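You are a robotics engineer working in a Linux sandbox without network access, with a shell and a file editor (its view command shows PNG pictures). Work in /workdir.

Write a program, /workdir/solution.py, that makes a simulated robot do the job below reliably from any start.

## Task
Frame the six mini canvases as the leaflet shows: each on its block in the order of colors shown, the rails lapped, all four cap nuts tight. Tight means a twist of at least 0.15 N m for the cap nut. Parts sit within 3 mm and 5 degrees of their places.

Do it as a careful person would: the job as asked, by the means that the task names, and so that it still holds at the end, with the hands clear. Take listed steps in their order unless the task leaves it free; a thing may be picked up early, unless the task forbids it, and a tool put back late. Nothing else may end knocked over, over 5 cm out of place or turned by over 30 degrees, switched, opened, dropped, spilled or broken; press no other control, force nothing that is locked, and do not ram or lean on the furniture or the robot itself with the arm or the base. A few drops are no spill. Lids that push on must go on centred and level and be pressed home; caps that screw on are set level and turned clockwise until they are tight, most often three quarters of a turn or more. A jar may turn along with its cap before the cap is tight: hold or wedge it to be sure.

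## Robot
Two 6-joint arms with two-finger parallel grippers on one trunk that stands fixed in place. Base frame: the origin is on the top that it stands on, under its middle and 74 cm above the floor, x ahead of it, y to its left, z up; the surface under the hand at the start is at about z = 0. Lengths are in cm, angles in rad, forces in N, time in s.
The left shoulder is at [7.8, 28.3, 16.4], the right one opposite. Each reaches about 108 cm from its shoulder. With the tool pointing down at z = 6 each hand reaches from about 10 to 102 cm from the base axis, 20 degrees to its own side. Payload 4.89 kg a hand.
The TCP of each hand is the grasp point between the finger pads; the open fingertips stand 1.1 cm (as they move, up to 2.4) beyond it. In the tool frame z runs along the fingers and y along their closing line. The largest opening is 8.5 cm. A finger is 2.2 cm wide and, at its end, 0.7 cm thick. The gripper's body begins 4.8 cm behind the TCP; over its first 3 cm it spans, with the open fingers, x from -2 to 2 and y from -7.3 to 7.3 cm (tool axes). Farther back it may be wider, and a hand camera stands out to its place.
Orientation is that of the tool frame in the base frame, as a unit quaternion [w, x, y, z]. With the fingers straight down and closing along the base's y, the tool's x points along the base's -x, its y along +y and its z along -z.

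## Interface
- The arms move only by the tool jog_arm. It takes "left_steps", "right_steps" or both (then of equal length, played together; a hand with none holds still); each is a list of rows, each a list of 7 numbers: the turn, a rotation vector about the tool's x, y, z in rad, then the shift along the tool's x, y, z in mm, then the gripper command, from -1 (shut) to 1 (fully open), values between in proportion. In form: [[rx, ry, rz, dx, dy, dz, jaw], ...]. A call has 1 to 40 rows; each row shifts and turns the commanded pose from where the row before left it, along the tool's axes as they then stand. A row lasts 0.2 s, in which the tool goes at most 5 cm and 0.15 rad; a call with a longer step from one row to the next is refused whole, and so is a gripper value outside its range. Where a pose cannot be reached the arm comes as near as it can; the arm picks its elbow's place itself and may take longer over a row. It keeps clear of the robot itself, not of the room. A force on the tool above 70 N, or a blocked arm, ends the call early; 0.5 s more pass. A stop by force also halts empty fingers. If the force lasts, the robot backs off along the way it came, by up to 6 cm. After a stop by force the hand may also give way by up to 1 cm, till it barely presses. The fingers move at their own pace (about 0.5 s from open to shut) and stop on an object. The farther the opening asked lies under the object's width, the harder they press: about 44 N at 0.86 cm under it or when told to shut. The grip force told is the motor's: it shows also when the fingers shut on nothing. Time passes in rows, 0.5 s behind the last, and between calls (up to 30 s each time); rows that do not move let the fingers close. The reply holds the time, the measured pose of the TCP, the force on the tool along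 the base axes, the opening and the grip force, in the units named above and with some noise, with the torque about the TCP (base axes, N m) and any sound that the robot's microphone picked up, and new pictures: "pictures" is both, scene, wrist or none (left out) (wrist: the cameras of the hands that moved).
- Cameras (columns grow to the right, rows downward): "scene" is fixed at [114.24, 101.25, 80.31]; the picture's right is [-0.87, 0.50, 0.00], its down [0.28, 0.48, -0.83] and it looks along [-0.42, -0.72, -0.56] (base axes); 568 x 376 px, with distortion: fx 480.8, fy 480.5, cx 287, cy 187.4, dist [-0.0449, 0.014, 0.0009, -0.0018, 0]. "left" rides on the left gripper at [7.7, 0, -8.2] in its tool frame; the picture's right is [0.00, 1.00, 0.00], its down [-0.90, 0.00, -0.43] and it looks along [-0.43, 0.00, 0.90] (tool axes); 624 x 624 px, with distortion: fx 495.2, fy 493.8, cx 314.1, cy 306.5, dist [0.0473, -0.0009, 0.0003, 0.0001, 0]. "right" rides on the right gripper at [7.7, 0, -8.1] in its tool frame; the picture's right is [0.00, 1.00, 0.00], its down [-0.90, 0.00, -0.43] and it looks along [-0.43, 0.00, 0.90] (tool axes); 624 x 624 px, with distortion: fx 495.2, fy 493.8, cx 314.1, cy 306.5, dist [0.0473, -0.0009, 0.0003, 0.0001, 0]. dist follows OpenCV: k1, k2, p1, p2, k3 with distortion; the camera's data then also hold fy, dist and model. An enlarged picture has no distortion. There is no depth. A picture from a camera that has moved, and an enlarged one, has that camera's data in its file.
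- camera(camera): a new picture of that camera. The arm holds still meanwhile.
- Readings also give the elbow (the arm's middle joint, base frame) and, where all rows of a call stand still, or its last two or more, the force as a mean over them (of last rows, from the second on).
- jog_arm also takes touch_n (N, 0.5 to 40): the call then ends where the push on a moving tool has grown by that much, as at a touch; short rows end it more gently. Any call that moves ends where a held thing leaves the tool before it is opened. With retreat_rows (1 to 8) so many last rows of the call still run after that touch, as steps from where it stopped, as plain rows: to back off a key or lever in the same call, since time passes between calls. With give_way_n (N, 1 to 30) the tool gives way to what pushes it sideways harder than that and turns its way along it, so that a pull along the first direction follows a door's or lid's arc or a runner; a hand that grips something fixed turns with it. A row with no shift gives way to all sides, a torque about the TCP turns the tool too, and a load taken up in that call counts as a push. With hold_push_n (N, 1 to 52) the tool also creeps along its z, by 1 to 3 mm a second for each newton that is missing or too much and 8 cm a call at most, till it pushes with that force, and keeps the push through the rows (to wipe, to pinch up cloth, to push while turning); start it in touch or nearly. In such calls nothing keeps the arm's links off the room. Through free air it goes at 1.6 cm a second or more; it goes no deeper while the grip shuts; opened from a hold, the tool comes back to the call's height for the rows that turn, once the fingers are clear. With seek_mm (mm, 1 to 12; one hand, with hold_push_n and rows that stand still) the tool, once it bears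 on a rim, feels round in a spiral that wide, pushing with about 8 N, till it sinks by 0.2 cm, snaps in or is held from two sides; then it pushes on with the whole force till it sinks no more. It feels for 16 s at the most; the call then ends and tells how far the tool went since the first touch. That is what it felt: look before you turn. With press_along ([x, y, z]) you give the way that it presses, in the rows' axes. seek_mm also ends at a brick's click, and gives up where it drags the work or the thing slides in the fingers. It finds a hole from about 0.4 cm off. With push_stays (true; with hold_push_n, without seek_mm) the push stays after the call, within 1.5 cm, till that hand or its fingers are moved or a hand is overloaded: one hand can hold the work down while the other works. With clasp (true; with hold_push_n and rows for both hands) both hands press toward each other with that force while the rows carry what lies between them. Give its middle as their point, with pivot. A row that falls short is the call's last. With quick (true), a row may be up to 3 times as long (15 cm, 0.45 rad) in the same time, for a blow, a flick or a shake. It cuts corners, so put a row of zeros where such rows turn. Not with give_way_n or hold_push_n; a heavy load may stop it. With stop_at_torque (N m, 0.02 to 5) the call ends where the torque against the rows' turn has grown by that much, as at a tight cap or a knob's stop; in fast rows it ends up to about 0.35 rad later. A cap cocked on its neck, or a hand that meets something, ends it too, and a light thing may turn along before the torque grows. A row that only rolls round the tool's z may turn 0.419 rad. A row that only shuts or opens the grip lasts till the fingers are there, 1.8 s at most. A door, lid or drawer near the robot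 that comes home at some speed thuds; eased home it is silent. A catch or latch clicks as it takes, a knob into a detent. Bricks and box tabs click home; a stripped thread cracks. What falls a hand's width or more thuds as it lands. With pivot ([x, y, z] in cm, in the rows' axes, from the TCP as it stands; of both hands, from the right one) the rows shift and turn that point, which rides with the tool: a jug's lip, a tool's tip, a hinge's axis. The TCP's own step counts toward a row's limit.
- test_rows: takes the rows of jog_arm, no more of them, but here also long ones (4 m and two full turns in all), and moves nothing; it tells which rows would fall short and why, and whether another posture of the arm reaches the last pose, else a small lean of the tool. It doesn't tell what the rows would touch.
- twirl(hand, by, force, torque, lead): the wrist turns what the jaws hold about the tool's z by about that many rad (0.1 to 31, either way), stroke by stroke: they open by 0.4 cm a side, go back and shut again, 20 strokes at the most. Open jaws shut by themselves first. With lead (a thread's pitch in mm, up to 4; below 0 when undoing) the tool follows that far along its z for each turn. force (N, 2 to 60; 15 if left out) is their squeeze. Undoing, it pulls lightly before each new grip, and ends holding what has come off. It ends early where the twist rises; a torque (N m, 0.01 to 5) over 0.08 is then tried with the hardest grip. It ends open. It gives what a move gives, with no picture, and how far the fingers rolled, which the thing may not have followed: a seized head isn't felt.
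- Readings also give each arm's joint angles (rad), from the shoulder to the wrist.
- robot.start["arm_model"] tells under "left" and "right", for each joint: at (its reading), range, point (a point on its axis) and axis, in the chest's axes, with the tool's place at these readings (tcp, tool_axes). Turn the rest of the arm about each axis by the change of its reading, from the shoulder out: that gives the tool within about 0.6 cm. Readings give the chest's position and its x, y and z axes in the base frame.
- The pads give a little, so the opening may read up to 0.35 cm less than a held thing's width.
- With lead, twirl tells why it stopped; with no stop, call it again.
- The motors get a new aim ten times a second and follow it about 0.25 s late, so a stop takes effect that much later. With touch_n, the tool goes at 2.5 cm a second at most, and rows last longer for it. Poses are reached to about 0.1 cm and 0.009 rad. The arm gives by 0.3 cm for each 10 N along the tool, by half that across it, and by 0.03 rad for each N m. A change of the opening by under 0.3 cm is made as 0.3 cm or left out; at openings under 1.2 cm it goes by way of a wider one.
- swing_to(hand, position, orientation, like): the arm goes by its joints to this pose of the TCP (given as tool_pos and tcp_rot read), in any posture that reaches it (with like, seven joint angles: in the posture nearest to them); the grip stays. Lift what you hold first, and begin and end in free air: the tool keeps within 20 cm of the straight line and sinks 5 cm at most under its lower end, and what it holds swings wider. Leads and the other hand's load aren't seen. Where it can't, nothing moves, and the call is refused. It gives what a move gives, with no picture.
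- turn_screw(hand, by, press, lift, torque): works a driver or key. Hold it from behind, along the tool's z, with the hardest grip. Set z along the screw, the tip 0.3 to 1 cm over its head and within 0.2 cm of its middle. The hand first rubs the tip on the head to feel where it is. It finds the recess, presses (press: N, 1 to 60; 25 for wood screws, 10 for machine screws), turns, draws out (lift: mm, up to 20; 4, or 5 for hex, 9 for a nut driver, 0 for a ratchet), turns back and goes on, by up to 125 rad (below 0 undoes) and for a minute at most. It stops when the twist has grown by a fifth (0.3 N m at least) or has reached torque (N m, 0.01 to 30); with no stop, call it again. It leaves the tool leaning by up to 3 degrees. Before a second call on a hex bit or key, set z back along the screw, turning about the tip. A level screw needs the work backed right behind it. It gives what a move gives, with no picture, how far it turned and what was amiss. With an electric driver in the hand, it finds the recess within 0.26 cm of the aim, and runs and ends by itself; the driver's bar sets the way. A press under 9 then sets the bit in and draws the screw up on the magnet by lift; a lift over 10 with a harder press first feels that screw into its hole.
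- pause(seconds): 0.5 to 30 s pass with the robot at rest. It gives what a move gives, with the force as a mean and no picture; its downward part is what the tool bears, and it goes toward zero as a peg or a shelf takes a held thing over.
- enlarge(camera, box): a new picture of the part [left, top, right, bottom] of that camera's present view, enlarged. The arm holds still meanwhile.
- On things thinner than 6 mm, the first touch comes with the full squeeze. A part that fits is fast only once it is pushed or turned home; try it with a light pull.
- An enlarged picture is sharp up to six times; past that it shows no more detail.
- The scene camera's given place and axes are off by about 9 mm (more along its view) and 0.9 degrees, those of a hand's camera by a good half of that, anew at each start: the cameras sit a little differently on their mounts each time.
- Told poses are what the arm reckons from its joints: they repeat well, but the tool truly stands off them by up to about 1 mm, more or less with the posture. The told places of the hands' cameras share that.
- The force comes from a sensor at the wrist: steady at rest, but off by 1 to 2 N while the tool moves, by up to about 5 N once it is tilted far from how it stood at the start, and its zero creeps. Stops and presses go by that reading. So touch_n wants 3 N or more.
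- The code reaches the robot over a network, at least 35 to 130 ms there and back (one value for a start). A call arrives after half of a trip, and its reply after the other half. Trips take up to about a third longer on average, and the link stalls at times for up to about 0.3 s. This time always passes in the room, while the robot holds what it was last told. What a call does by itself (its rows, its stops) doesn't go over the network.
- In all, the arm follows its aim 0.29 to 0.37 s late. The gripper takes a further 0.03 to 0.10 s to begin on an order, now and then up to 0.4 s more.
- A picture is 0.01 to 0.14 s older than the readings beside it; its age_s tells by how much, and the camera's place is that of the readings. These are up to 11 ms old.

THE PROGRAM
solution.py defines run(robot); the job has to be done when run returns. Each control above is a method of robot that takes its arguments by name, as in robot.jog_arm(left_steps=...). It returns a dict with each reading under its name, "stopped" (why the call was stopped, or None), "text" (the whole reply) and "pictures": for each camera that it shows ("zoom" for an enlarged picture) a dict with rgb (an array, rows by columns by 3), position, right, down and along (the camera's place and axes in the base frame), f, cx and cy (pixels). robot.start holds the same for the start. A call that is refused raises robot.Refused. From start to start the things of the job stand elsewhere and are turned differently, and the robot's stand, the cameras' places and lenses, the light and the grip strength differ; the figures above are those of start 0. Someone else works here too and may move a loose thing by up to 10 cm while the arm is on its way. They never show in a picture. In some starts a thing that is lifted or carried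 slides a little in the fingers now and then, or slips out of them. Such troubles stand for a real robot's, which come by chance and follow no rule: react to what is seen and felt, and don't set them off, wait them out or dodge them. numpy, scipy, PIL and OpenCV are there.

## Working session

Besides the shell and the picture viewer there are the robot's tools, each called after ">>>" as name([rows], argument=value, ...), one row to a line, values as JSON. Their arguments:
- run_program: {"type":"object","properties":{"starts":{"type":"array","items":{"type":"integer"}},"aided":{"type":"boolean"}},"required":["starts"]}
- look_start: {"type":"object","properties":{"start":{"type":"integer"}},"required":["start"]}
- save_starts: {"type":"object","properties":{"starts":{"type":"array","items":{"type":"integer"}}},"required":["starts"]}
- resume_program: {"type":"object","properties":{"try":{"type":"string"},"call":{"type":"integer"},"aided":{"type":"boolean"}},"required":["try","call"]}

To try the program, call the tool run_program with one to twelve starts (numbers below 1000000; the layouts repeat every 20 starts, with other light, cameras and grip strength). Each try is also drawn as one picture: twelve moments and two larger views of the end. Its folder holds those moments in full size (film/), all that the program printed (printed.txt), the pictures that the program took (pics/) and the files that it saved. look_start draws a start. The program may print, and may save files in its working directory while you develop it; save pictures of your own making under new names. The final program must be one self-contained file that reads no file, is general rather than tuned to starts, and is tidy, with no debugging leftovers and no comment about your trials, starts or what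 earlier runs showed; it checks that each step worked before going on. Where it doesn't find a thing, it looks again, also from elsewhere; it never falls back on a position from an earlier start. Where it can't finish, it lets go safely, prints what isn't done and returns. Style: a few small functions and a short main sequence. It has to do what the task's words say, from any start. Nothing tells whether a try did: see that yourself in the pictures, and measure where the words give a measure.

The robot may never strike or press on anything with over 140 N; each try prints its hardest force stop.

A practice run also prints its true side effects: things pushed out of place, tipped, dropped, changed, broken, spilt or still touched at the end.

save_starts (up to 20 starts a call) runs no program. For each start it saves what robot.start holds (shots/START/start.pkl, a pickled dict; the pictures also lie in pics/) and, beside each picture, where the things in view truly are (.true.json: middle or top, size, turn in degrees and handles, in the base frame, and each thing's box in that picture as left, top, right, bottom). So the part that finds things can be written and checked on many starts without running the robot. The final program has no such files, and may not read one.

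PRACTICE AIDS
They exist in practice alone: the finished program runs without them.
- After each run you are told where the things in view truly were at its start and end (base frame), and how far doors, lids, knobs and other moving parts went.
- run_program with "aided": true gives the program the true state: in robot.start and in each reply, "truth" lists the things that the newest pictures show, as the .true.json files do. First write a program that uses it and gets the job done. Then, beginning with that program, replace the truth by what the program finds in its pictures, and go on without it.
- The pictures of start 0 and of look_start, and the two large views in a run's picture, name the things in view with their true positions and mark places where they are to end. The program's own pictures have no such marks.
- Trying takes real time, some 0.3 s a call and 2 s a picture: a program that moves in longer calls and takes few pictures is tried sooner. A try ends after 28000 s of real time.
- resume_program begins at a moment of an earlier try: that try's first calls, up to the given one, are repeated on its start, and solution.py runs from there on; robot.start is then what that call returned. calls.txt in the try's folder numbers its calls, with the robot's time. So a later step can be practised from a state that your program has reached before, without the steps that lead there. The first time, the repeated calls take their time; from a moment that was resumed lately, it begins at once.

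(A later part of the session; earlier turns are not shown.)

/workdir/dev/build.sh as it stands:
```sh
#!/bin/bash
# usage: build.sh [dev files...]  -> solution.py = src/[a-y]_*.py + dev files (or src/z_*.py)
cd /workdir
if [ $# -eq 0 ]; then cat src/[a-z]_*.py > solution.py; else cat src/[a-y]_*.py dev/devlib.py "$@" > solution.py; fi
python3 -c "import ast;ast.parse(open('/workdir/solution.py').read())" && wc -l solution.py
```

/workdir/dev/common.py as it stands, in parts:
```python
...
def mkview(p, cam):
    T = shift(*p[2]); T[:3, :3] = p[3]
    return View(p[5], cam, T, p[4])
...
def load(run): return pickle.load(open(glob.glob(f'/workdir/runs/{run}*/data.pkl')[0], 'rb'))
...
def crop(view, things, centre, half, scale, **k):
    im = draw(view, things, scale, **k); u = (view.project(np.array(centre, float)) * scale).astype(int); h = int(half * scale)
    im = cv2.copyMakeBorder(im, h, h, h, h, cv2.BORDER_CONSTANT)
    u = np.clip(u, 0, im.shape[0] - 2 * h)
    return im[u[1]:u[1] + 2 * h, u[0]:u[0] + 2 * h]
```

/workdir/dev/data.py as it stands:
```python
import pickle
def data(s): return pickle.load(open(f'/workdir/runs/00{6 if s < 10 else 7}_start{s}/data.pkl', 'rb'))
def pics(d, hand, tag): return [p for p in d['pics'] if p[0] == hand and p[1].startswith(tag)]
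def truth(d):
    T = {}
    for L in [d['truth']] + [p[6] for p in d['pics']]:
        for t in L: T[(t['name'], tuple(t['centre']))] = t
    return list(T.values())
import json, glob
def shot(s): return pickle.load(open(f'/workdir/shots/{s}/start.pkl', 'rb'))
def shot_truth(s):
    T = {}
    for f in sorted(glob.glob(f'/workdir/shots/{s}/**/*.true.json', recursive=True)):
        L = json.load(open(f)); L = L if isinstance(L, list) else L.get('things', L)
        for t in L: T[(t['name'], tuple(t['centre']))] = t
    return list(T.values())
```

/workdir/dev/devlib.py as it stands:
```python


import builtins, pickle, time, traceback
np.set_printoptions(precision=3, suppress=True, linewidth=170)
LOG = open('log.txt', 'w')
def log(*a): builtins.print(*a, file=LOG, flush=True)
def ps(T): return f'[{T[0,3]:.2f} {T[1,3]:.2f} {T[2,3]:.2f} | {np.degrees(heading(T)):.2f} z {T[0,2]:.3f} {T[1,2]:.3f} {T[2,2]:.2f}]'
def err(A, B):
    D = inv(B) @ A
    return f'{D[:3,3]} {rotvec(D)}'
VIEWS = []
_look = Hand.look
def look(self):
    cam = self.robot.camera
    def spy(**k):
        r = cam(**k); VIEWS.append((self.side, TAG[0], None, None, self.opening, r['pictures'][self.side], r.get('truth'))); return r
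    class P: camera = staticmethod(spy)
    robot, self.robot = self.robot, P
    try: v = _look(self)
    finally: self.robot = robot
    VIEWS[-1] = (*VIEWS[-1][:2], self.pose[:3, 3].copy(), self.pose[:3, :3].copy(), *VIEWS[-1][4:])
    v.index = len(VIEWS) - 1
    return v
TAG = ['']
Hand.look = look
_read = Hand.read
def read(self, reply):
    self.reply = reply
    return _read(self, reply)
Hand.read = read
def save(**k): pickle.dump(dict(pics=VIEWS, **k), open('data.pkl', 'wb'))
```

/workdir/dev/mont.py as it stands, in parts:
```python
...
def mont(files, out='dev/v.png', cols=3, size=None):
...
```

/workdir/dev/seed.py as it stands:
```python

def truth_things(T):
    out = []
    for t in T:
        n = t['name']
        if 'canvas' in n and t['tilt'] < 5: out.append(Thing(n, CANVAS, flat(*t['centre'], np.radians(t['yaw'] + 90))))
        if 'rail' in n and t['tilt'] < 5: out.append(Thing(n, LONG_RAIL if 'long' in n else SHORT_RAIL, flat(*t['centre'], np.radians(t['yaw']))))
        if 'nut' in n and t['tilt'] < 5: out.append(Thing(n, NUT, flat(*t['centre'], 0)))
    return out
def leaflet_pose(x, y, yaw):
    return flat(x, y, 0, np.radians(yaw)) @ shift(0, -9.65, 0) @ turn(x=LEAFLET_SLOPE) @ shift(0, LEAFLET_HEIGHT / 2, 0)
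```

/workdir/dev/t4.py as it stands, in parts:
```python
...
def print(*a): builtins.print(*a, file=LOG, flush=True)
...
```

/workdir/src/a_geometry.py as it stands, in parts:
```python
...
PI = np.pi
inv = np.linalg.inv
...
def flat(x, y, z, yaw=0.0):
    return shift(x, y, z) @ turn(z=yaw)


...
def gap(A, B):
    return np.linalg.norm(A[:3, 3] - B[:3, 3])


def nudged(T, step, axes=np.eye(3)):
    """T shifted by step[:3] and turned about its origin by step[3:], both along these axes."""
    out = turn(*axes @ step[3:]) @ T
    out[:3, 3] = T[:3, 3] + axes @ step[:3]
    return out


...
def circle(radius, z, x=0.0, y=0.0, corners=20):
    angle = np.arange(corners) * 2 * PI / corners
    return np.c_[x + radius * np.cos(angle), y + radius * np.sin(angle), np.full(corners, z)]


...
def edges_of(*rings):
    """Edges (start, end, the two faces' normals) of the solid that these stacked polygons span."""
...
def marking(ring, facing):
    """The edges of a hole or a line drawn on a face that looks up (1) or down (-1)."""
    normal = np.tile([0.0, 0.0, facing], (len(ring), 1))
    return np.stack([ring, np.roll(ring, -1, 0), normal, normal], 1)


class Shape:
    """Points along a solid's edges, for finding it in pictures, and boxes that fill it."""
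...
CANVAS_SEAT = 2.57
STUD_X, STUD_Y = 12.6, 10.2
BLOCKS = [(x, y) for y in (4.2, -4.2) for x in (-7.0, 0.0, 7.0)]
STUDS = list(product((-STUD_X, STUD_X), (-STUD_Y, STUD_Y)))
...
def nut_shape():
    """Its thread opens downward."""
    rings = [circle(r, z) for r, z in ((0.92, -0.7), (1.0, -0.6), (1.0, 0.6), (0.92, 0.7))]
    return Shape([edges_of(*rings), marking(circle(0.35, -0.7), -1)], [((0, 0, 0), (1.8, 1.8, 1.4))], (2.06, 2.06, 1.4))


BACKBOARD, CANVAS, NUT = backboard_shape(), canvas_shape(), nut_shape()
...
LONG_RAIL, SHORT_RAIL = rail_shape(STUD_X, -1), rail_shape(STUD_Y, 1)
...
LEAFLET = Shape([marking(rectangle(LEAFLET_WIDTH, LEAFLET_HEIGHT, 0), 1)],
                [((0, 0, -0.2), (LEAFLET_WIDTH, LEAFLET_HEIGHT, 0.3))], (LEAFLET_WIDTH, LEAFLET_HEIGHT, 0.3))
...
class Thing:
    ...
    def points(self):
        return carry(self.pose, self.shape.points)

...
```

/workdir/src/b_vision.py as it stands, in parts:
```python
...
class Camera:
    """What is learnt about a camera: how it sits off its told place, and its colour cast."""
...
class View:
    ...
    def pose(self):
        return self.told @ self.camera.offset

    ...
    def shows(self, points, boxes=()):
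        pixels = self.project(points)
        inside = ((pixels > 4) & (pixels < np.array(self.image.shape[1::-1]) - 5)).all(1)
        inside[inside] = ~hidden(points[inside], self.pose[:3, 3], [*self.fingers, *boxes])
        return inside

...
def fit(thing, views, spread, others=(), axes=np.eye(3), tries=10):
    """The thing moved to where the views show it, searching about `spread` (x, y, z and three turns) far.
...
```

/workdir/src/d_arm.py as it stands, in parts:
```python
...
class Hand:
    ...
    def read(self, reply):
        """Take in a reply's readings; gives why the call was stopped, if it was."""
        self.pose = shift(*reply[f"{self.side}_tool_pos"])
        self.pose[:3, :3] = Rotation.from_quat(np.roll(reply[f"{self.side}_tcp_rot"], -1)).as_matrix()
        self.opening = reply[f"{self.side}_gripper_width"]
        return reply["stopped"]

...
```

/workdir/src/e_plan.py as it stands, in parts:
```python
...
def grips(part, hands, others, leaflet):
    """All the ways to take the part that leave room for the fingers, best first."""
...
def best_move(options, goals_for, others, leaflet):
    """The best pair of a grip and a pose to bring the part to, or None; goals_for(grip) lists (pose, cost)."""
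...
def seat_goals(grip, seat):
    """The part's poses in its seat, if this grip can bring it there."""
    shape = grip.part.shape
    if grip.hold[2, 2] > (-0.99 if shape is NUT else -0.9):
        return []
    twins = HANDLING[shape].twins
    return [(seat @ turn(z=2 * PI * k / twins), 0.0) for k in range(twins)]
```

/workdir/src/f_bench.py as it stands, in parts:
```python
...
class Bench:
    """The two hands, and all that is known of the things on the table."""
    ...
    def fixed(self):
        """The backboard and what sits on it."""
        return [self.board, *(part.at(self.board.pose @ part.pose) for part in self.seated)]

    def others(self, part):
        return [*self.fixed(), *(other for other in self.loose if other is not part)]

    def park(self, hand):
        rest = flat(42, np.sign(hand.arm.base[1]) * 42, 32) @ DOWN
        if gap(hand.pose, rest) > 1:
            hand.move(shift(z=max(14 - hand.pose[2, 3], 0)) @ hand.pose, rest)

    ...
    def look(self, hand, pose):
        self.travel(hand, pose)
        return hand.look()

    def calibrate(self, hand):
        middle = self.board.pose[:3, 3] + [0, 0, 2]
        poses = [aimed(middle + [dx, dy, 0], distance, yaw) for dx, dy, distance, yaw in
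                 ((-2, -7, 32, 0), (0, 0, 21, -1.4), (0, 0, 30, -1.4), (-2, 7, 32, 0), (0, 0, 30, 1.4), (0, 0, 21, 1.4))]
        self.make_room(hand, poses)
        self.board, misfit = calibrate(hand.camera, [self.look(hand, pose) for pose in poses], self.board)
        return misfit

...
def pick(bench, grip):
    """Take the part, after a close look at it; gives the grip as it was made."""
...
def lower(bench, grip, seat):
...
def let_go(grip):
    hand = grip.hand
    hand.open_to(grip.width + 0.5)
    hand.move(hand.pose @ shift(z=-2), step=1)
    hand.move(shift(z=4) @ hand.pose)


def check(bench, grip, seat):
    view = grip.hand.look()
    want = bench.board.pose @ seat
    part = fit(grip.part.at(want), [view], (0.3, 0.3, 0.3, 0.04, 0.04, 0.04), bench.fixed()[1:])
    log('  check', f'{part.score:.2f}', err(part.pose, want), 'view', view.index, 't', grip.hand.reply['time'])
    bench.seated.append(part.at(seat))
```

>>> run_program(starts=[14], aided=true)

```text
start 14: the program ran to its end; ended at 90 s after 56 calls; force stops 0; side effects: none; picture: runs/014_start14/film.png
truly, at the start (base frame, cm): frame backboard middle [54.7, -0.1, 2.2], turned -173.0 degrees; long rail middle [55.3, -37.4, 1.9], turned 176.0 degrees; short rail middle [56.8, -31.7, 1.9], turned 176.0 degrees; long rail middle [56.2, -25.8, 1.9], turned 176.0 degrees; short rail middle [57.6, -20.1, 1.9], turned 176.0 degrees; purple mini canvas middle [44.5, 31.0, 1.5], turned 90.0 degrees; pink mini canvas middle [55.5, 39.5, 1.5], turned 90.0 degrees; orange mini canvas middle [44.5, 22.5, 1.5], turned 90.0 degrees; yellow mini canvas middle [55.6, 25.3, 1.5], turned 88.0 degrees; teal mini canvas middle [44.5, 39.5, 1.5], turned 90.0 degrees; blue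 mini canvas middle [64.7, 34.8, 1.5], turned 70.0 degrees; cap nut middle [63.7, 24.2, 1.6], turned -33.0 degrees; cap nut middle [66.6, 19.6, 1.6], turned 149.0 degrees; cap nut middle [61.9, 19.2, 1.6], turned 104.0 degrees; cap nut middle [62.0, 41.4, 1.6], turned 105.0 degrees; parts board middle [52.5, 31.0, 0.5], turned 90.0 degrees
truly, at the end (base frame, cm): frame backboard middle [54.7, -0.1, 2.2], turned -173.0 degrees; long rail middle [55.3, -37.4, 1.9], turned 176.0 degrees; short rail middle [56.8, -31.7, 1.9], turned 176.0 degrees; long rail middle [56.2, -25.8, 1.9], turned 176.0 degrees; short rail middle [57.6, -20.1, 1.9], turned 176.0 degrees; purple mini canvas middle [44.5, 31.0, 1.5], turned 90.0 degrees; pink mini canvas middle [55.5, 39.5, 1.5], turned 90.0 degrees; orange mini canvas middle [46.2, 10.8, 1.9], turned 40.0 degrees; yellow mini canvas middle [55.6, 25.3, 1.5], turned 88.0 degrees; teal mini canvas middle [44.5, 39.5, 1.5], turned 90.0 degrees; blue mini canvas middle [64.7, 34.8, 1.5], turned 71.0 degrees; cap nut middle [63.7, 24.2, 1.6], turned -33.0 degrees; cap nut middle [66.6, 19.6, 1.6], turned 149.0 degrees; cap nut middle [61.9, 19.2, 1.6], turned 104.0 degrees; cap nut middle [62.0, 41.4, 1.6], turned 105.0 degrees; leaflet middle [23.3, -1.9, 13.3], turned 87.0 degrees
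```

```bash
cd /workdir && sed -n '/pick long/,$p' runs/014_start14/log.txt | grep -v "^  at\|flat\|shut"  | cut -c1-330 | tail -82
```

```text
(no output)
```

```bash
cd /workdir && cat runs/014_start14/log.txt | cut -c1-250; tail -5 runs/014_start14/calls.txt | cut -c1-200
```

```text
cal right 0.3076940259316688 [54.72 -0.19 0.00 | -173.06 z 0.000 0.000 1.00] [-0.052 -0.046  0.118] [-0.003 -0.006  0.013]
cal left 0.22037619701658648 [54.72 -0.14 0.00 | -172.99 z 0.000 0.000 1.00] [0.035 0.573 0.284] [ 0.001 -0.006 -0.   ]
pick orange mini canvas left 0.92 [44.54 22.46 1.55 | 179.91 z 0.020 0.012 1.00] moved [-0.042  0.039  0.049] [ 0.012 -0.02  -0.001] view 19 w 5.00 6.10
  flat 0.88 [44.54 22.46 1.51 | -180.00 z -0.000 0.000 1.00]
  at False [ 0.009 -0.003  0.03 ] [-0.    -0.002  0.002]
  shut 5.0 38.2 [-0.5, -0.1, 0.4]
SETBACK the left hand did not get there: stopped in row 8 (left hand): the held thing left the tool; the commanded pose is now the measured one
Traceback (most recent call last):
  File "solution.py", line 938, in run
    try: main(robot)
         ~~~~^^^^^^^
  File "solution.py", line 963, in main
    part = [p for p in b.loose if name in p.name][0]
           ~~~~~~~~~~~~~~~~~~~~~~~~~~~~~~~~~~~~~~^^^
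IndexError: list index out of range

52 84.2 s jog_arm
53 86.3 s jog_arm
54 87.4 s jog_arm
55 88.9 s jog_arm
56 89.9 s jog_arm
```

View /workdir/runs/014_start14/film.png

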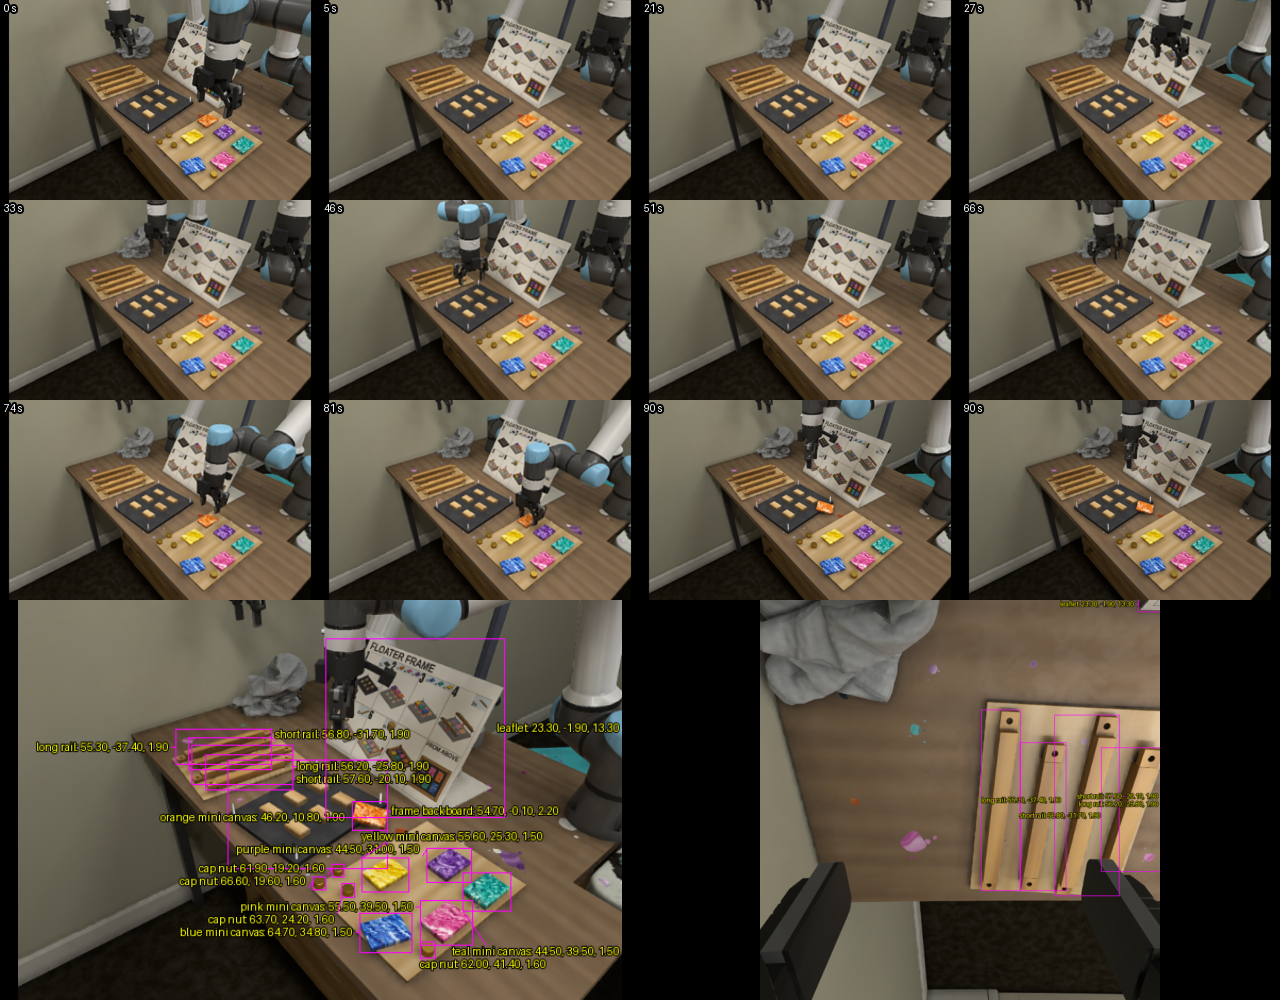

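>>> run_program(starts=[34], aided=true)

```text
start 34: the program ran to its end; ended at 541 s after 383 calls; force stops 0; side effects: none; picture: runs/015_start34/film.png
truly, at the start (base frame, cm): frame backboard middle [54.7, -0.1, 2.2], turned -173.0 degrees; long rail middle [55.3, -37.4, 1.9], turned 176.0 degrees; short rail middle [56.8, -31.7, 1.9], turned 176.0 degrees; long rail middle [56.2, -25.8, 1.9], turned 176.0 degrees; short rail middle [57.6, -20.1, 1.9], turned 176.0 degrees; purple mini canvas middle [44.5, 31.0, 1.5], turned 90.0 degrees; pink mini canvas middle [55.5, 39.5, 1.5], turned 90.0 degrees; orange mini canvas middle [44.5, 22.5, 1.5], turned 90.0 degrees; yellow mini canvas middle [55.6, 25.3, 1.5], turned 88.0 degrees; teal mini canvas middle [44.5, 39.5, 1.5], turned 90.0 degrees; blue mini canvas middle [64.7, 34.8, 1.5], turned 70.0 degrees; cap nut middle [63.7, 24.2, 1.6], turned -33.0 degrees; cap nut middle [66.6, 19.6, 1.6], turned 149.0 degrees; cap nut middle [61.9, 19.2, 1.6], turned 104.0 degrees; cap nut middle [62.0, 41.4, 1.6], turned 105.0 degrees; parts board middle [56.0, -28.7, 0.5], turned 86.0 degrees
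truly, at the end (base frame, cm): frame backboard middle [54.7, 0.0, 2.2], turned -173.0 degrees; long rail middle [55.9, -10.3, 2.4], turned -173.0 degrees; short rail middle [42.1, -1.6, 2.4], turned -83.0 degrees; long rail middle [53.5, 10.2, 2.4], turned -173.0 degrees; short rail middle [67.3, 1.5, 2.4], turned -83.0 degrees; purple mini canvas middle [62.1, -3.4, 2.6], turned 7.0 degrees; pink mini canvas middle [55.2, -4.3, 2.6], turned 7.0 degrees; orange mini canvas middle [48.3, -5.0, 2.6], turned 7.0 degrees; yellow mini canvas middle [61.1, 4.9, 2.6], turned 7.0 degrees; teal mini canvas middle [54.2, 4.1, 2.6], turned 7.0 degrees; blue mini canvas middle [47.2, 3.3, 2.6], turned 7.0 degrees; cap nut middle [63.7, 24.2, 1.6], turned -33.0 degrees; cap nut middle [66.6, 19.6, 1.6], turned 149.0 degrees; cap nut middle [61.9, 19.2, 1.6], turned 104.0 degrees; cap nut middle [62.0, 41.4, 1.6], turned 105.0 degrees; paint-stained t-shirt middle [29.0, -53.5, 5.4], its own corners (two of the hem, then the upper outer ends) [[26.9, -62.9, 0.2], [27.3, -59.2, 0.1], [36.8, -63.4, 2.1], [30.6, -63.0, 0.2]], the middle of its top edge [28.9, -48.6, 9.9], 12% lying open
```

```bash
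cd /workdir && grep -c . runs/015_start34/log.txt; sed -n '/pick long/,$p' runs/015_start34/log.txt | grep -v "^  at\|flat\|shut"  | cut -c1-330 | tail -82
```

```text
177
pick long rail right 0.86 [55.48 -37.38 1.93 | 176.00 z 0.000 -0.002 1.00] moved [-0.178 -0.034  0.031] [-0.002 -0.     0.   ] view 38 w 2.20 3.30
  held 0.93 [0.024 0.026 0.133] [-0.005  0.002  0.002] [-6.53 -0.02 2.29 | 0.01 z 0.000 -0.005 -1.00] view 39
  board 0.88 [54.82 -0.07 0.07 | -173.00 z 0.002 -0.004 1.00]
  above [ 0.057  0.003 -0.018] [-0.001 -0.002 -0.002]
  on studs False [ 0.042 -0.031 -1.338] [-0.001 -0.002 -0.002] [0.3, -0.1, -0.1]
  out -1.0 [ 0.062 -0.109 -1.317] [-0.005 -0.002 -0.002] [-0.3, 2.4, 0.1] [0.08, -0.02, 0.26]
  down True [ 0.053 -0.128 -0.127] [-0.003 -0.002  0.004] [0.7, 0.4, 1.3] [0.1, 0.08, 0.16] 2.2
  check 0.94 [0.04  0.136 0.132] [-0.002 -0.007  0.003] view 40 t 265.1
pick long rail right 0.86 [56.30 -25.81 1.82 | 176.04 z 0.011 -0.011 1.00] moved [-0.101  0.004 -0.077] [-0.011 -0.012  0.001] view 41 w 2.20 3.30
  held 0.93 [0.038 0.013 0.211] [ 0.     0.003 -0.001] [-6.51 -0.06 2.24 | 0.26 z 0.001 -0.006 -1.00] view 42
  board 0.85 [54.84 -0.06 -0.02 | -172.77 z -0.002 0.002 1.00]
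  above [-0.035 -0.036 -0.048] [ 0.002 -0.001  0.001]
  on studs False [ 0.016 -0.049 -1.318] [ 0.002 -0.001  0.001] [0.9, -0.7, -0.3]
  out 1.0 [-0.011  0.079 -1.269] [ 0.006 -0.001  0.003] [0.6, -3.8, 0.7] [0.06, 0.13, -0.36]
  down True [-0.001  0.082 -1.019] [0.008 0.001 0.001] [0.7, -1.6, -1.3] [0.01, 0.21, -0.26] 2.2
  held 0.94 [ 0.023 -0.011 -0.085] [-0.001 -0.002 -0.   ] [-6.48 -0.05 2.32 | 0.26 z -0.001 -0.007 -1.00] view 43
  board 0.86 [54.83 -0.04 -0.03 | -172.77 z -0.001 -0.000 1.00]
  above [-0.012  0.003  0.045] [ 0.004 -0.003 -0.005]
  on studs False [-0.046 -0.011 -1.415] [ 0.006 -0.003 -0.001] [0.2, -1.4, 0.5]
  out 1.0 [-0.052  0.11  -1.396] [ 0.01  -0.004  0.001] [0.4, -4.8, 0.6] [0.01, 0.01, -0.49]
  down True [-0.041  0.139 -0.226] [ 0.011  0.002 -0.005] [0.4, -1.8, -1.2] [0.0, 0.17, -0.27] 2.25
  check 0.95 [-0.09  -0.074  0.167] [ 0.015 -0.003 -0.002] view 44 t 307.3
pick short rail right 0.87 [56.86 -31.75 2.02 | 175.97 z 0.016 0.055 1.00] moved [-0.066  0.042  0.124] [ 0.056 -0.012 -0.   ] view 45 w 2.20 3.30
  held 0.91 [0.153 0.141 0.128] [-0.008  0.     0.002] [-3.95 -0.10 2.36 | 0.06 z -0.004 -0.010 -1.00] view 46
  board 0.85 [54.83 -0.05 0.07 | -172.91 z -0.003 -0.000 1.00]
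  above [-0.025  0.02   0.018] [0.002 0.003 0.002]
  on studs False [ 0.001 -0.005 -1.372] [0.002 0.003 0.002] [0.6, -0.2, -0.1]
  out 1.0 [-0.013  0.115 -1.343] [ 0.002  0.003 -0.001] [2.2, -0.2, -0.2] [0.05, 0.06, -0.22]
  down True [-0.064  0.134 -0.963] [ 0.006  0.002 -0.001] [1.3, -0.4, -0.8] [0.04, 0.05, -0.04] 2.2
  held 0.91 [-0.014  0.027  0.069] [-0.003  0.001  0.001] [-3.97 -0.13 2.29 | -0.01 z -0.003 -0.013 -1.00] view 47
  board 0.85 [54.83 -0.03 0.00 | -172.94 z -0.003 0.001 1.00]
  above [-0.006 -0.034  0.028] [-0.002  0.002 -0.001]
  on studs False [-0.017 -0.058 -1.402] [-0.003  0.003 -0.001] [0.1, -0.9, 0.0]
  out 1.0 [-0.021  0.053 -1.374] [-0.002  0.002 -0.003] [2.2, 0.0, 0.0] [0.09, 0.03, -0.26]
  down True [ 0.02   0.075 -0.324] [-0.002  0.005 -0.004] [1.5, -0.3, -0.3] [0.0, 0.01, -0.18] 2.2
  check 0.88 [ 0.002 -0.138  0.071] [-0.014 -0.004  0.001] view 48 t 345.3
pick short rail right 0.89 [57.71 -20.11 1.94 | 175.99 z 0.002 -0.003 1.00] moved [-0.11   0.004  0.04 ] [-0.002 -0.003 -0.   ] view 49 w 2.20 3.30
  held 0.92 [0.132 0.063 0.052] [ 0.006 -0.004 -0.004] [-4.09 -0.13 2.37 | 0.25 z -0.001 0.008 -1.00] view 50
  board 0.93 [54.78 -0.07 0.03 | -172.92 z -0.002 0.002 1.00]
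  above [-0.037 -0.007  0.037] [ 0.001  0.    -0.001]
  on studs False [-0.023 -0.018 -1.363] [ 0.001  0.    -0.001] [0.1, -0.2, 0.0]
  out -1.0 [-0.021 -0.108 -1.343] [0.001 0.003 0.001] [-2.2, -0.8, 0.2] [0.02, 0.06, -0.02]
  down True [-0.013 -0.114 -0.013] [0.002 0.002 0.001] [-0.1, -1.1, 2.0] [-0.05, 0.07, -0.05] 2.2
  check 0.90 [-0.047  0.138  0.028] [0.048 0.001 0.003] view 51 t 371.1
pick cap nut left 0.92 [63.19 24.30 2.76 | 0.38 z -0.016 -0.000 1.00] moved [-0.514  0.097  1.158] [ 0.    -0.016  0.007] view 52 w 2.06 3.16
SETBACK the fingers missed the cap nut
pick cap nut left 0.92 [63.20 24.33 2.72 | -2.18 z -0.014 0.003 1.00] moved [-0.503  0.127  1.118] [-0.003 -0.014 -0.038] view 53 w 2.06 3.16
SETBACK the fingers missed the cap nut
pick cap nut left 0.91 [63.18 24.31 2.74 | -0.06 z -0.013 0.004 1.00] moved [-0.525  0.107  1.14 ] [-0.004 -0.013 -0.001] view 54 w 2.06 3.16
SETBACK the fingers missed the cap nut
pick cap nut left 0.92 [63.21 24.32 2.70 | 1.27 z -0.014 -0.000 1.00] moved [-0.486  0.119  1.105] [-0.    -0.014  0.022] view 55 w 2.06 3.16
SETBACK the fingers missed the cap nut
pick cap nut left 0.93 [63.21 24.30 2.71 | 1.00 z -0.016 0.006 1.00] moved [-0.488  0.097  1.111] [-0.006 -0.015  0.017] view 56 w 2.06 3.16
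SETBACK the fingers missed the cap nut
pick cap nut left 0.92 [63.20 24.29 2.73 | 5.73 z -0.017 0.005 1.00] moved [-0.498  0.095  1.132] [-0.006 -0.016  0.1  ] view 57 w 2.06 3.16
SETBACK the fingers missed the cap nut
pick cap nut left 0.92 [63.20 24.30 2.73 | 0.22 z -0.009 0.004 1.00] moved [-0.501  0.096  1.133] [-0.004 -0.009  0.004] view 58 w 2.06 3.16
SETBACK the fingers missed the cap nut
pick cap nut left 0.92 [63.19 24.31 2.68 | 0.56 z -0.015 -0.001 1.00] moved [-0.514  0.106  1.082] [ 0.001 -0.015  0.01 ] view 59 w 2.06 3.16
SETBACK the fingers missed the cap nut
pick cap nut left 0.92 [63.21 24.33 2.72 | -2.84 z -0.015 0.004 1.00] moved [-0.495  0.129  1.117] [-0.004 -0.015 -0.05 ] view 60 w 2.06 3.16
SETBACK the fingers missed the cap nut
pick cap nut left 0.92 [63.20 24.30 2.73 | 0.55 z -0.014 -0.000 1.00] moved [-0.505  0.097  1.131] [ 0.    -0.014  0.01 ] view 61 w 2.06 3.16
SETBACK the fingers missed the cap nut
pick cap nut left 0.92 [63.19 24.31 2.74 | 0.67 z -0.012 0.000 1.00] moved [-0.509  0.115  1.135] [-0.    -0.012  0.012] view 62 w 2.06 3.16
SETBACK the fingers missed the cap nut
pick cap nut left 0.92 [63.22 24.32 2.74 | 6.93 z -0.014 0.005 1.00] moved [-0.48   0.122  1.14 ] [-0.006 -0.013  0.121] view 63 w 2.06 3.16
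SETBACK the fingers missed the cap nut
```

```bash
cd /workdir/dev && head -2 ../runs/015_start34/log.txt && cat > t1.py <<'E'
from common import *
d = load('015')['pics']; C={}
for h in ('right', 'left'):
    c = C[h] = Camera(); print(calibrate(c, [mkview(p, c) for p in d if p[0] == h and p[1] == 'cal'], Thing('b', BACKBOARD, flat(54.7, -.1, 0, np.radians(-173))))[1])
v=mkview(d[52],C['left']); ims=[]
T=[t for t in d[52][6] if 'nut' in t['name']]; print([(t['centre'],t['size']) for t in T])
for t in T[:3]:
    n=Thing('n',NUT,flat(*t['centre']))
    ims.append(crop(v,[],t['centre'],60,5)); ims.append(crop(v,[n],t['centre'],60,5))
mont(ims[::2]+ims[1::2],'v.png',3)
E
python3 t1.py
```

```text
cal right 0.20350414200579386 [54.79 -0.10 0.00 | -172.88 z 0.000 0.000 1.00] [ 0.166 -0.285 -0.649] [ 0.004  0.005 -0.01 ]
cal left 0.25178651656461837 [54.74 0.03 0.00 | -172.79 z 0.000 0.000 1.00] [ 0.044 -0.151 -1.445] [-0.003  0.004  0.006]
0.20350414200579386
0.2519464322162708
[([63.7, 24.2, 1.6], [2.1, 2.0, 1.4]), ([66.6, 19.6, 1.6], [2.1, 2.0, 1.4]), ([61.9, 19.2, 1.6], [2.1, 2.0, 1.4]), ([62.0, 41.4, 1.6], [2.1, 2.0, 1.4])]
```

View /workdir/dev/v.png

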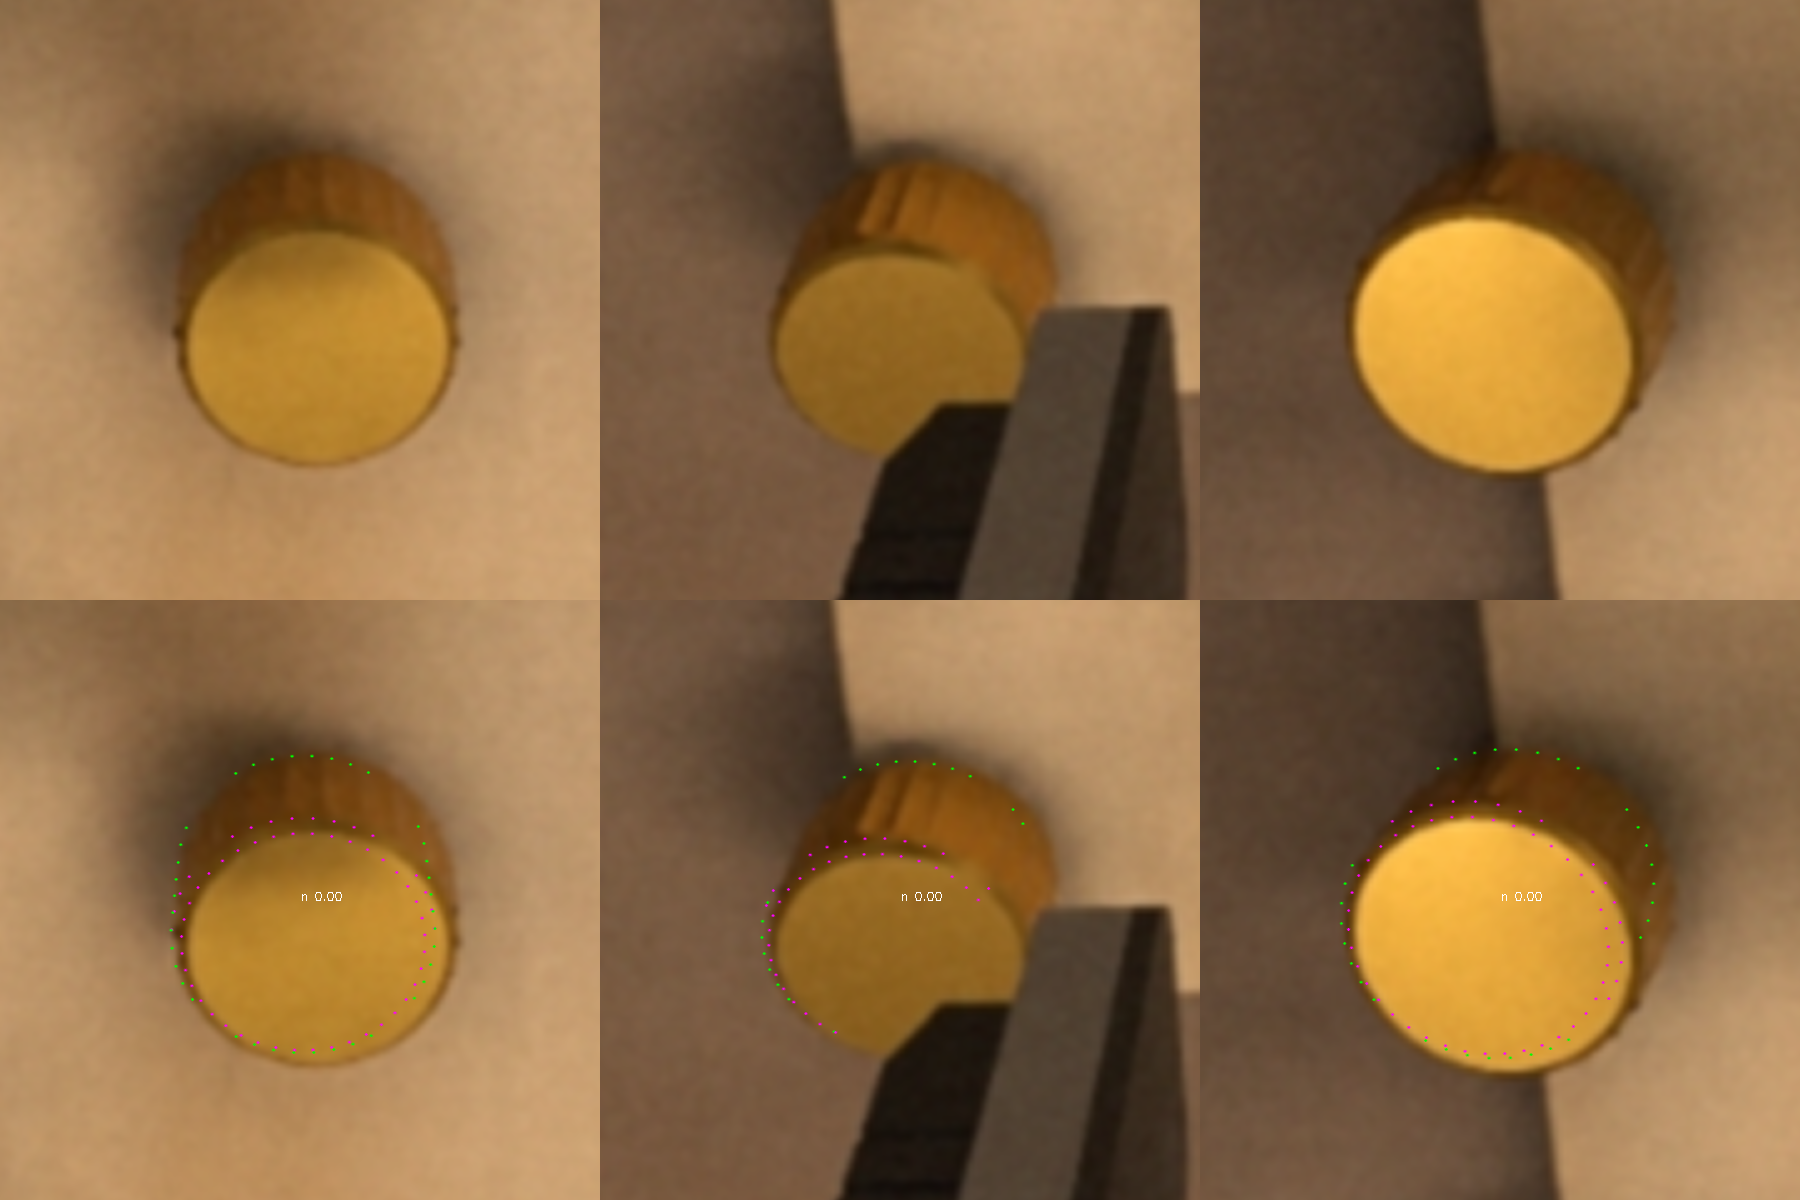

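```bash
cd /workdir/dev && cat > t1.py <<'E'
from common import *
for run in ('015','013'):
  d = load(run)['pics']; C={}
  for h in ('left',):
    c = C[h] = Camera(); calibrate(c, [mkview(p, c) for p in d if p[0] == h and p[1] == 'cal'], Thing('b', BACKBOARD, flat(54.7, -.1, 0, np.radians(-173))))
  V=[mkview(p,C['left']) for p in d[:53] if p[0]=='left']
  for rt,ro,ch in ((.92,1.0,.1),(.96,1.04,.08),(.98,1.04,.06),(.98,1.06,.08),(1.0,1.06,.06),(1.0,1.08,.08)):
    rings = [circle(r, z) for r, z in ((rt, -0.7), (ro, -0.7+ch), (ro, 0.7-ch), (rt, 0.7))]
    N=Shape([edges_of(*rings), marking(circle(0.35, -0.7), -1)], [((0, 0, 0), (1.5, 1.5, 1.4))], (2.06, 2.06, 1.4))
    out=[]
    for c in ([63.7, 24.2, 1.6],[61.9, 19.2, 1.6],[62,41.4,1.6]):
        n=Thing('n',N,flat(*c)); W=[v for v in V if v.shows(n.points()).all()]
        f=fit(n,W,(.3,.3,.3,0,0,0)); near=sorted(W,key=lambda v:gap(v.pose,n.pose))[:2]
        out.append(f'{len(W)} {f.score:.2f} z {f.pose[2,3]:.2f} '+' '.join(f'{fit(f,[v],(.3,.3,.5,0,0,0)).pose[2,3]:.2f}' for v in near))
    print(run,rt,ro,ch,' | '.join(out))
E
python3 t1.py
```

```text
015 0.92 1.0 0.1 5 0.78 z 1.65 2.73 2.47 | 3 0.83 z 1.61 2.57 2.86 | 4 0.80 z 1.73 2.61 2.46
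015 0.96 1.04 0.08 5 0.87 z 1.64 2.08 1.90 | 3 0.91 z 1.64 1.93 1.76 | 4 0.88 z 1.66 1.99 1.89
015 0.98 1.04 0.06 5 0.89 z 1.63 1.97 1.77 | 3 0.91 z 1.64 1.73 1.34 | 4 0.89 z 1.64 1.57 1.78
015 0.98 1.06 0.08 5 0.90 z 1.63 1.79 1.63 | 3 0.91 z 1.64 1.63 0.99 | 4 0.89 z 1.62 1.68 1.64
015 1.0 1.06 0.06 5 0.90 z 1.62 1.68 1.51 | 3 0.90 z 1.63 1.45 0.82 | 4 0.88 z 1.60 1.27 1.50
015 1.0 1.08 0.08 5 0.90 z 1.62 1.50 1.37 | 3 0.88 z 1.63 1.33 0.48 | 4 0.87 z 1.57 1.36 1.38
013 0.92 1.0 0.1 4 0.87 z 1.60 2.44 3.31 | 2 0.90 z 1.61 2.87 2.91 | 3 0.75 z 1.78 2.64 2.48
013 0.96 1.04 0.08 4 0.92 z 1.62 1.91 2.07 | 2 0.91 z 1.62 1.61 1.94 | 3 0.87 z 1.67 2.09 1.91
013 0.98 1.04 0.06 4 0.93 z 1.61 1.79 2.02 | 2 0.91 z 1.62 1.58 1.43 | 3 0.88 z 1.65 1.88 1.78
013 0.98 1.06 0.08 4 0.92 z 1.61 1.66 1.72 | 2 0.91 z 1.62 1.45 1.30 | 3 0.89 z 1.63 1.80 1.66
013 1.0 1.06 0.06 4 0.93 z 1.61 1.55 1.57 | 2 0.91 z 1.62 1.00 1.42 | 3 0.88 z 1.61 1.59 1.54
013 1.0 1.08 0.08 4 0.93 z 1.61 1.42 1.08 | 2 0.90 z 1.62 0.84 1.02 | 3 0.88 z 1.59 1.51 1.42
```

```bash
cd /workdir && python3 - <<'E'
s=open('src/a_geometry.py').read()
s=s.replace("((0.92, -0.7), (1.0, -0.6), (1.0, 0.6), (0.92, 0.7))","((0.985, -0.7), (1.06, -0.62), (1.06, 0.62), (0.985, 0.7))").replace("(1.8, 1.8, 1.4))], (2.06, 2.06, 1.4))","(1.5, 1.5, 1.4))], (2.1, 2.1, 1.4))")
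open('src/a_geometry.py','w').write(s)
E
grep -n "37[0-9]\.[0-9] s" runs/015_start34/calls.txt
cat > dev/e3.py <<'E'

def run(robot):
    try: main(robot)
    except Exception: log(traceback.format_exc())
    save()
def main(robot):
    b = Bench(robot); L, R = b.left, b.right
    R.camera.offset = nudged(np.eye(4), np.array([0.166,-0.285,-0.649,0.004,0.005,-0.01])); L.camera.offset = nudged(np.eye(4), np.array([0.044,-0.151,-1.445,-0.003,0.004,0.006]))
    b.leaflet = Thing('leaflet', LEAFLET, leaflet_pose(23.3, -1.9, 87))
    b.board = Thing('backboard', BACKBOARD, flat(54.74, 0.03, 0, np.radians(-172.9)))
    b.seated = [Thing('c', CANVAS, flat(*p, CANVAS_SEAT, PI / 2)) for p in BLOCKS] + [Thing('l', LONG_RAIL, flat(0, s * STUD_Y, 2.4, 0)) for s in (1, -1)] + [Thing('s', SHORT_RAIL, flat(s * STUD_X, 0, 2.4, PI / 2)) for s in (1, -1)]
    b.loose = [Thing('nut', NUT, flat(*c, 1.6)) for c in ([63.7, 24.2], [66.6, 19.6], [61.9, 19.2], [62.0, 41.4])]
    TAG[0] = 'work'
    for k, (x, y) in enumerate(STUDS):
        seat = flat(x, y, 4.1); part = b.loose[0]
        grip, goal = best_move(grips(part, b.hands, b.others(part), b.leaflet), lambda g: seat_goals(g, b.board.pose @ seat), b.fixed(), b.leaflet)
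        seat = inv(b.board.pose) @ goal; h = grip.hand
        grip = pick(b, grip)
        tool = lower(b, grip, seat)
        h.look()
        for j in range(4):
            h.read(robot.twirl(hand=h.side, by=(20, 31, 6, 12)[k], force=15, torque=0.22, lead=1.0))
            log('  twirl', err(h.pose, tool), {k: v for k, v in h.reply.items() if (k not in robot.start or k in ('time', 'stopped', h.side + '_gripper_width', h.side + '_ft_torque', h.side + '_wrist_force')) and k != 'truth'}, h.reply[h.side + '_joint angles'][-1])
            if j == 0: log(h.reply['text'][:300].replace('\n', ' ; '))
            h.look()
            if h.reply['stopped']: break
        let_go(grip); check(b, grip, seat)
    b.park(L); b.park(R)
E
dev/build.sh dev/seed.py dev/e3.py
```

```text
257:257 370.0 s jog_arm
258:258 371.1 s jog_arm
259:259 371.2 s camera
260:260 372.7 s jog_arm
261:261 377.1 s jog_arm
262:262 379.6 s jog_arm
263:263 379.8 s camera
963 solution.py
```

>>> resume_program(try="015_start34", call=258)

```text
start 34: the program ran to its end; ended at 882 s after 91 calls; force stops 0; side effects: none; picture: runs/016_start34/film.png
truly, at the start (base frame, cm): frame backboard middle [54.7, -0.1, 2.2], turned -173.0 degrees; long rail middle [55.3, -37.4, 1.9], turned 176.0 degrees; short rail middle [56.8, -31.7, 1.9], turned 176.0 degrees; long rail middle [56.2, -25.8, 1.9], turned 176.0 degrees; short rail middle [57.6, -20.1, 1.9], turned 176.0 degrees; purple mini canvas middle [44.5, 31.0, 1.5], turned 90.0 degrees; pink mini canvas middle [55.5, 39.5, 1.5], turned 90.0 degrees; orange mini canvas middle [44.5, 22.5, 1.5], turned 90.0 degrees; yellow mini canvas middle [55.6, 25.3, 1.5], turned 88.0 degrees; teal mini canvas middle [44.5, 39.5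, 1.5], turned 90.0 degrees; blue mini canvas middle [64.7, 34.8, 1.5], turned 70.0 degrees; cap nut middle [63.7, 24.2, 1.6], turned -33.0 degrees; cap nut middle [66.6, 19.6, 1.6], turned 149.0 degrees; cap nut middle [61.9, 19.2, 1.6], turned 104.0 degrees; cap nut middle [62.0, 41.4, 1.6], turned 105.0 degrees; parts board middle [56.0, -28.7, 0.5], turned 86.0 degrees
truly, at the end (base frame, cm): frame backboard middle [54.6, 0.0, 2.2], turned -172.0 degrees; long rail middle [56.0, -10.2, 2.4], turned -172.0 degrees; short rail middle [42.1, -1.7, 2.4], turned -82.0 degrees; long rail middle [53.3, 10.1, 2.4], turned -172.0 degrees; short rail middle [67.1, 1.7, 2.4], turned -83.0 degrees; purple mini canvas middle [62.1, -3.3, 2.6], turned 8.0 degrees; pink mini canvas middle [55.2, -4.2, 2.6], turned 8.0 degrees; orange mini canvas middle [48.3, -5.1, 2.6], turned 8.0 degrees; yellow mini canvas middle [61.0, 5.0, 2.6], turned 8.0 degrees; teal mini canvas middle [54.1, 4.1, 2.6], turned 7.0 degrees; blue mini canvas middle [47.1, 3.2, 2.6], turned 8.0 degrees; cap nut middle [65.7, 11.8, 4.1], turned -58.0 degrees; cap nut middle [68.5, -8.4, 4.1], turned 111.0 degrees; cap nut middle [40.8, 8.4, 4.3], turned 151.0 degrees; cap nut middle [54.8, 12.7, 0.7], turned -61.0 degrees; parts board middle [52.5, 31.0, 0.5], turned 90.0 degrees
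```

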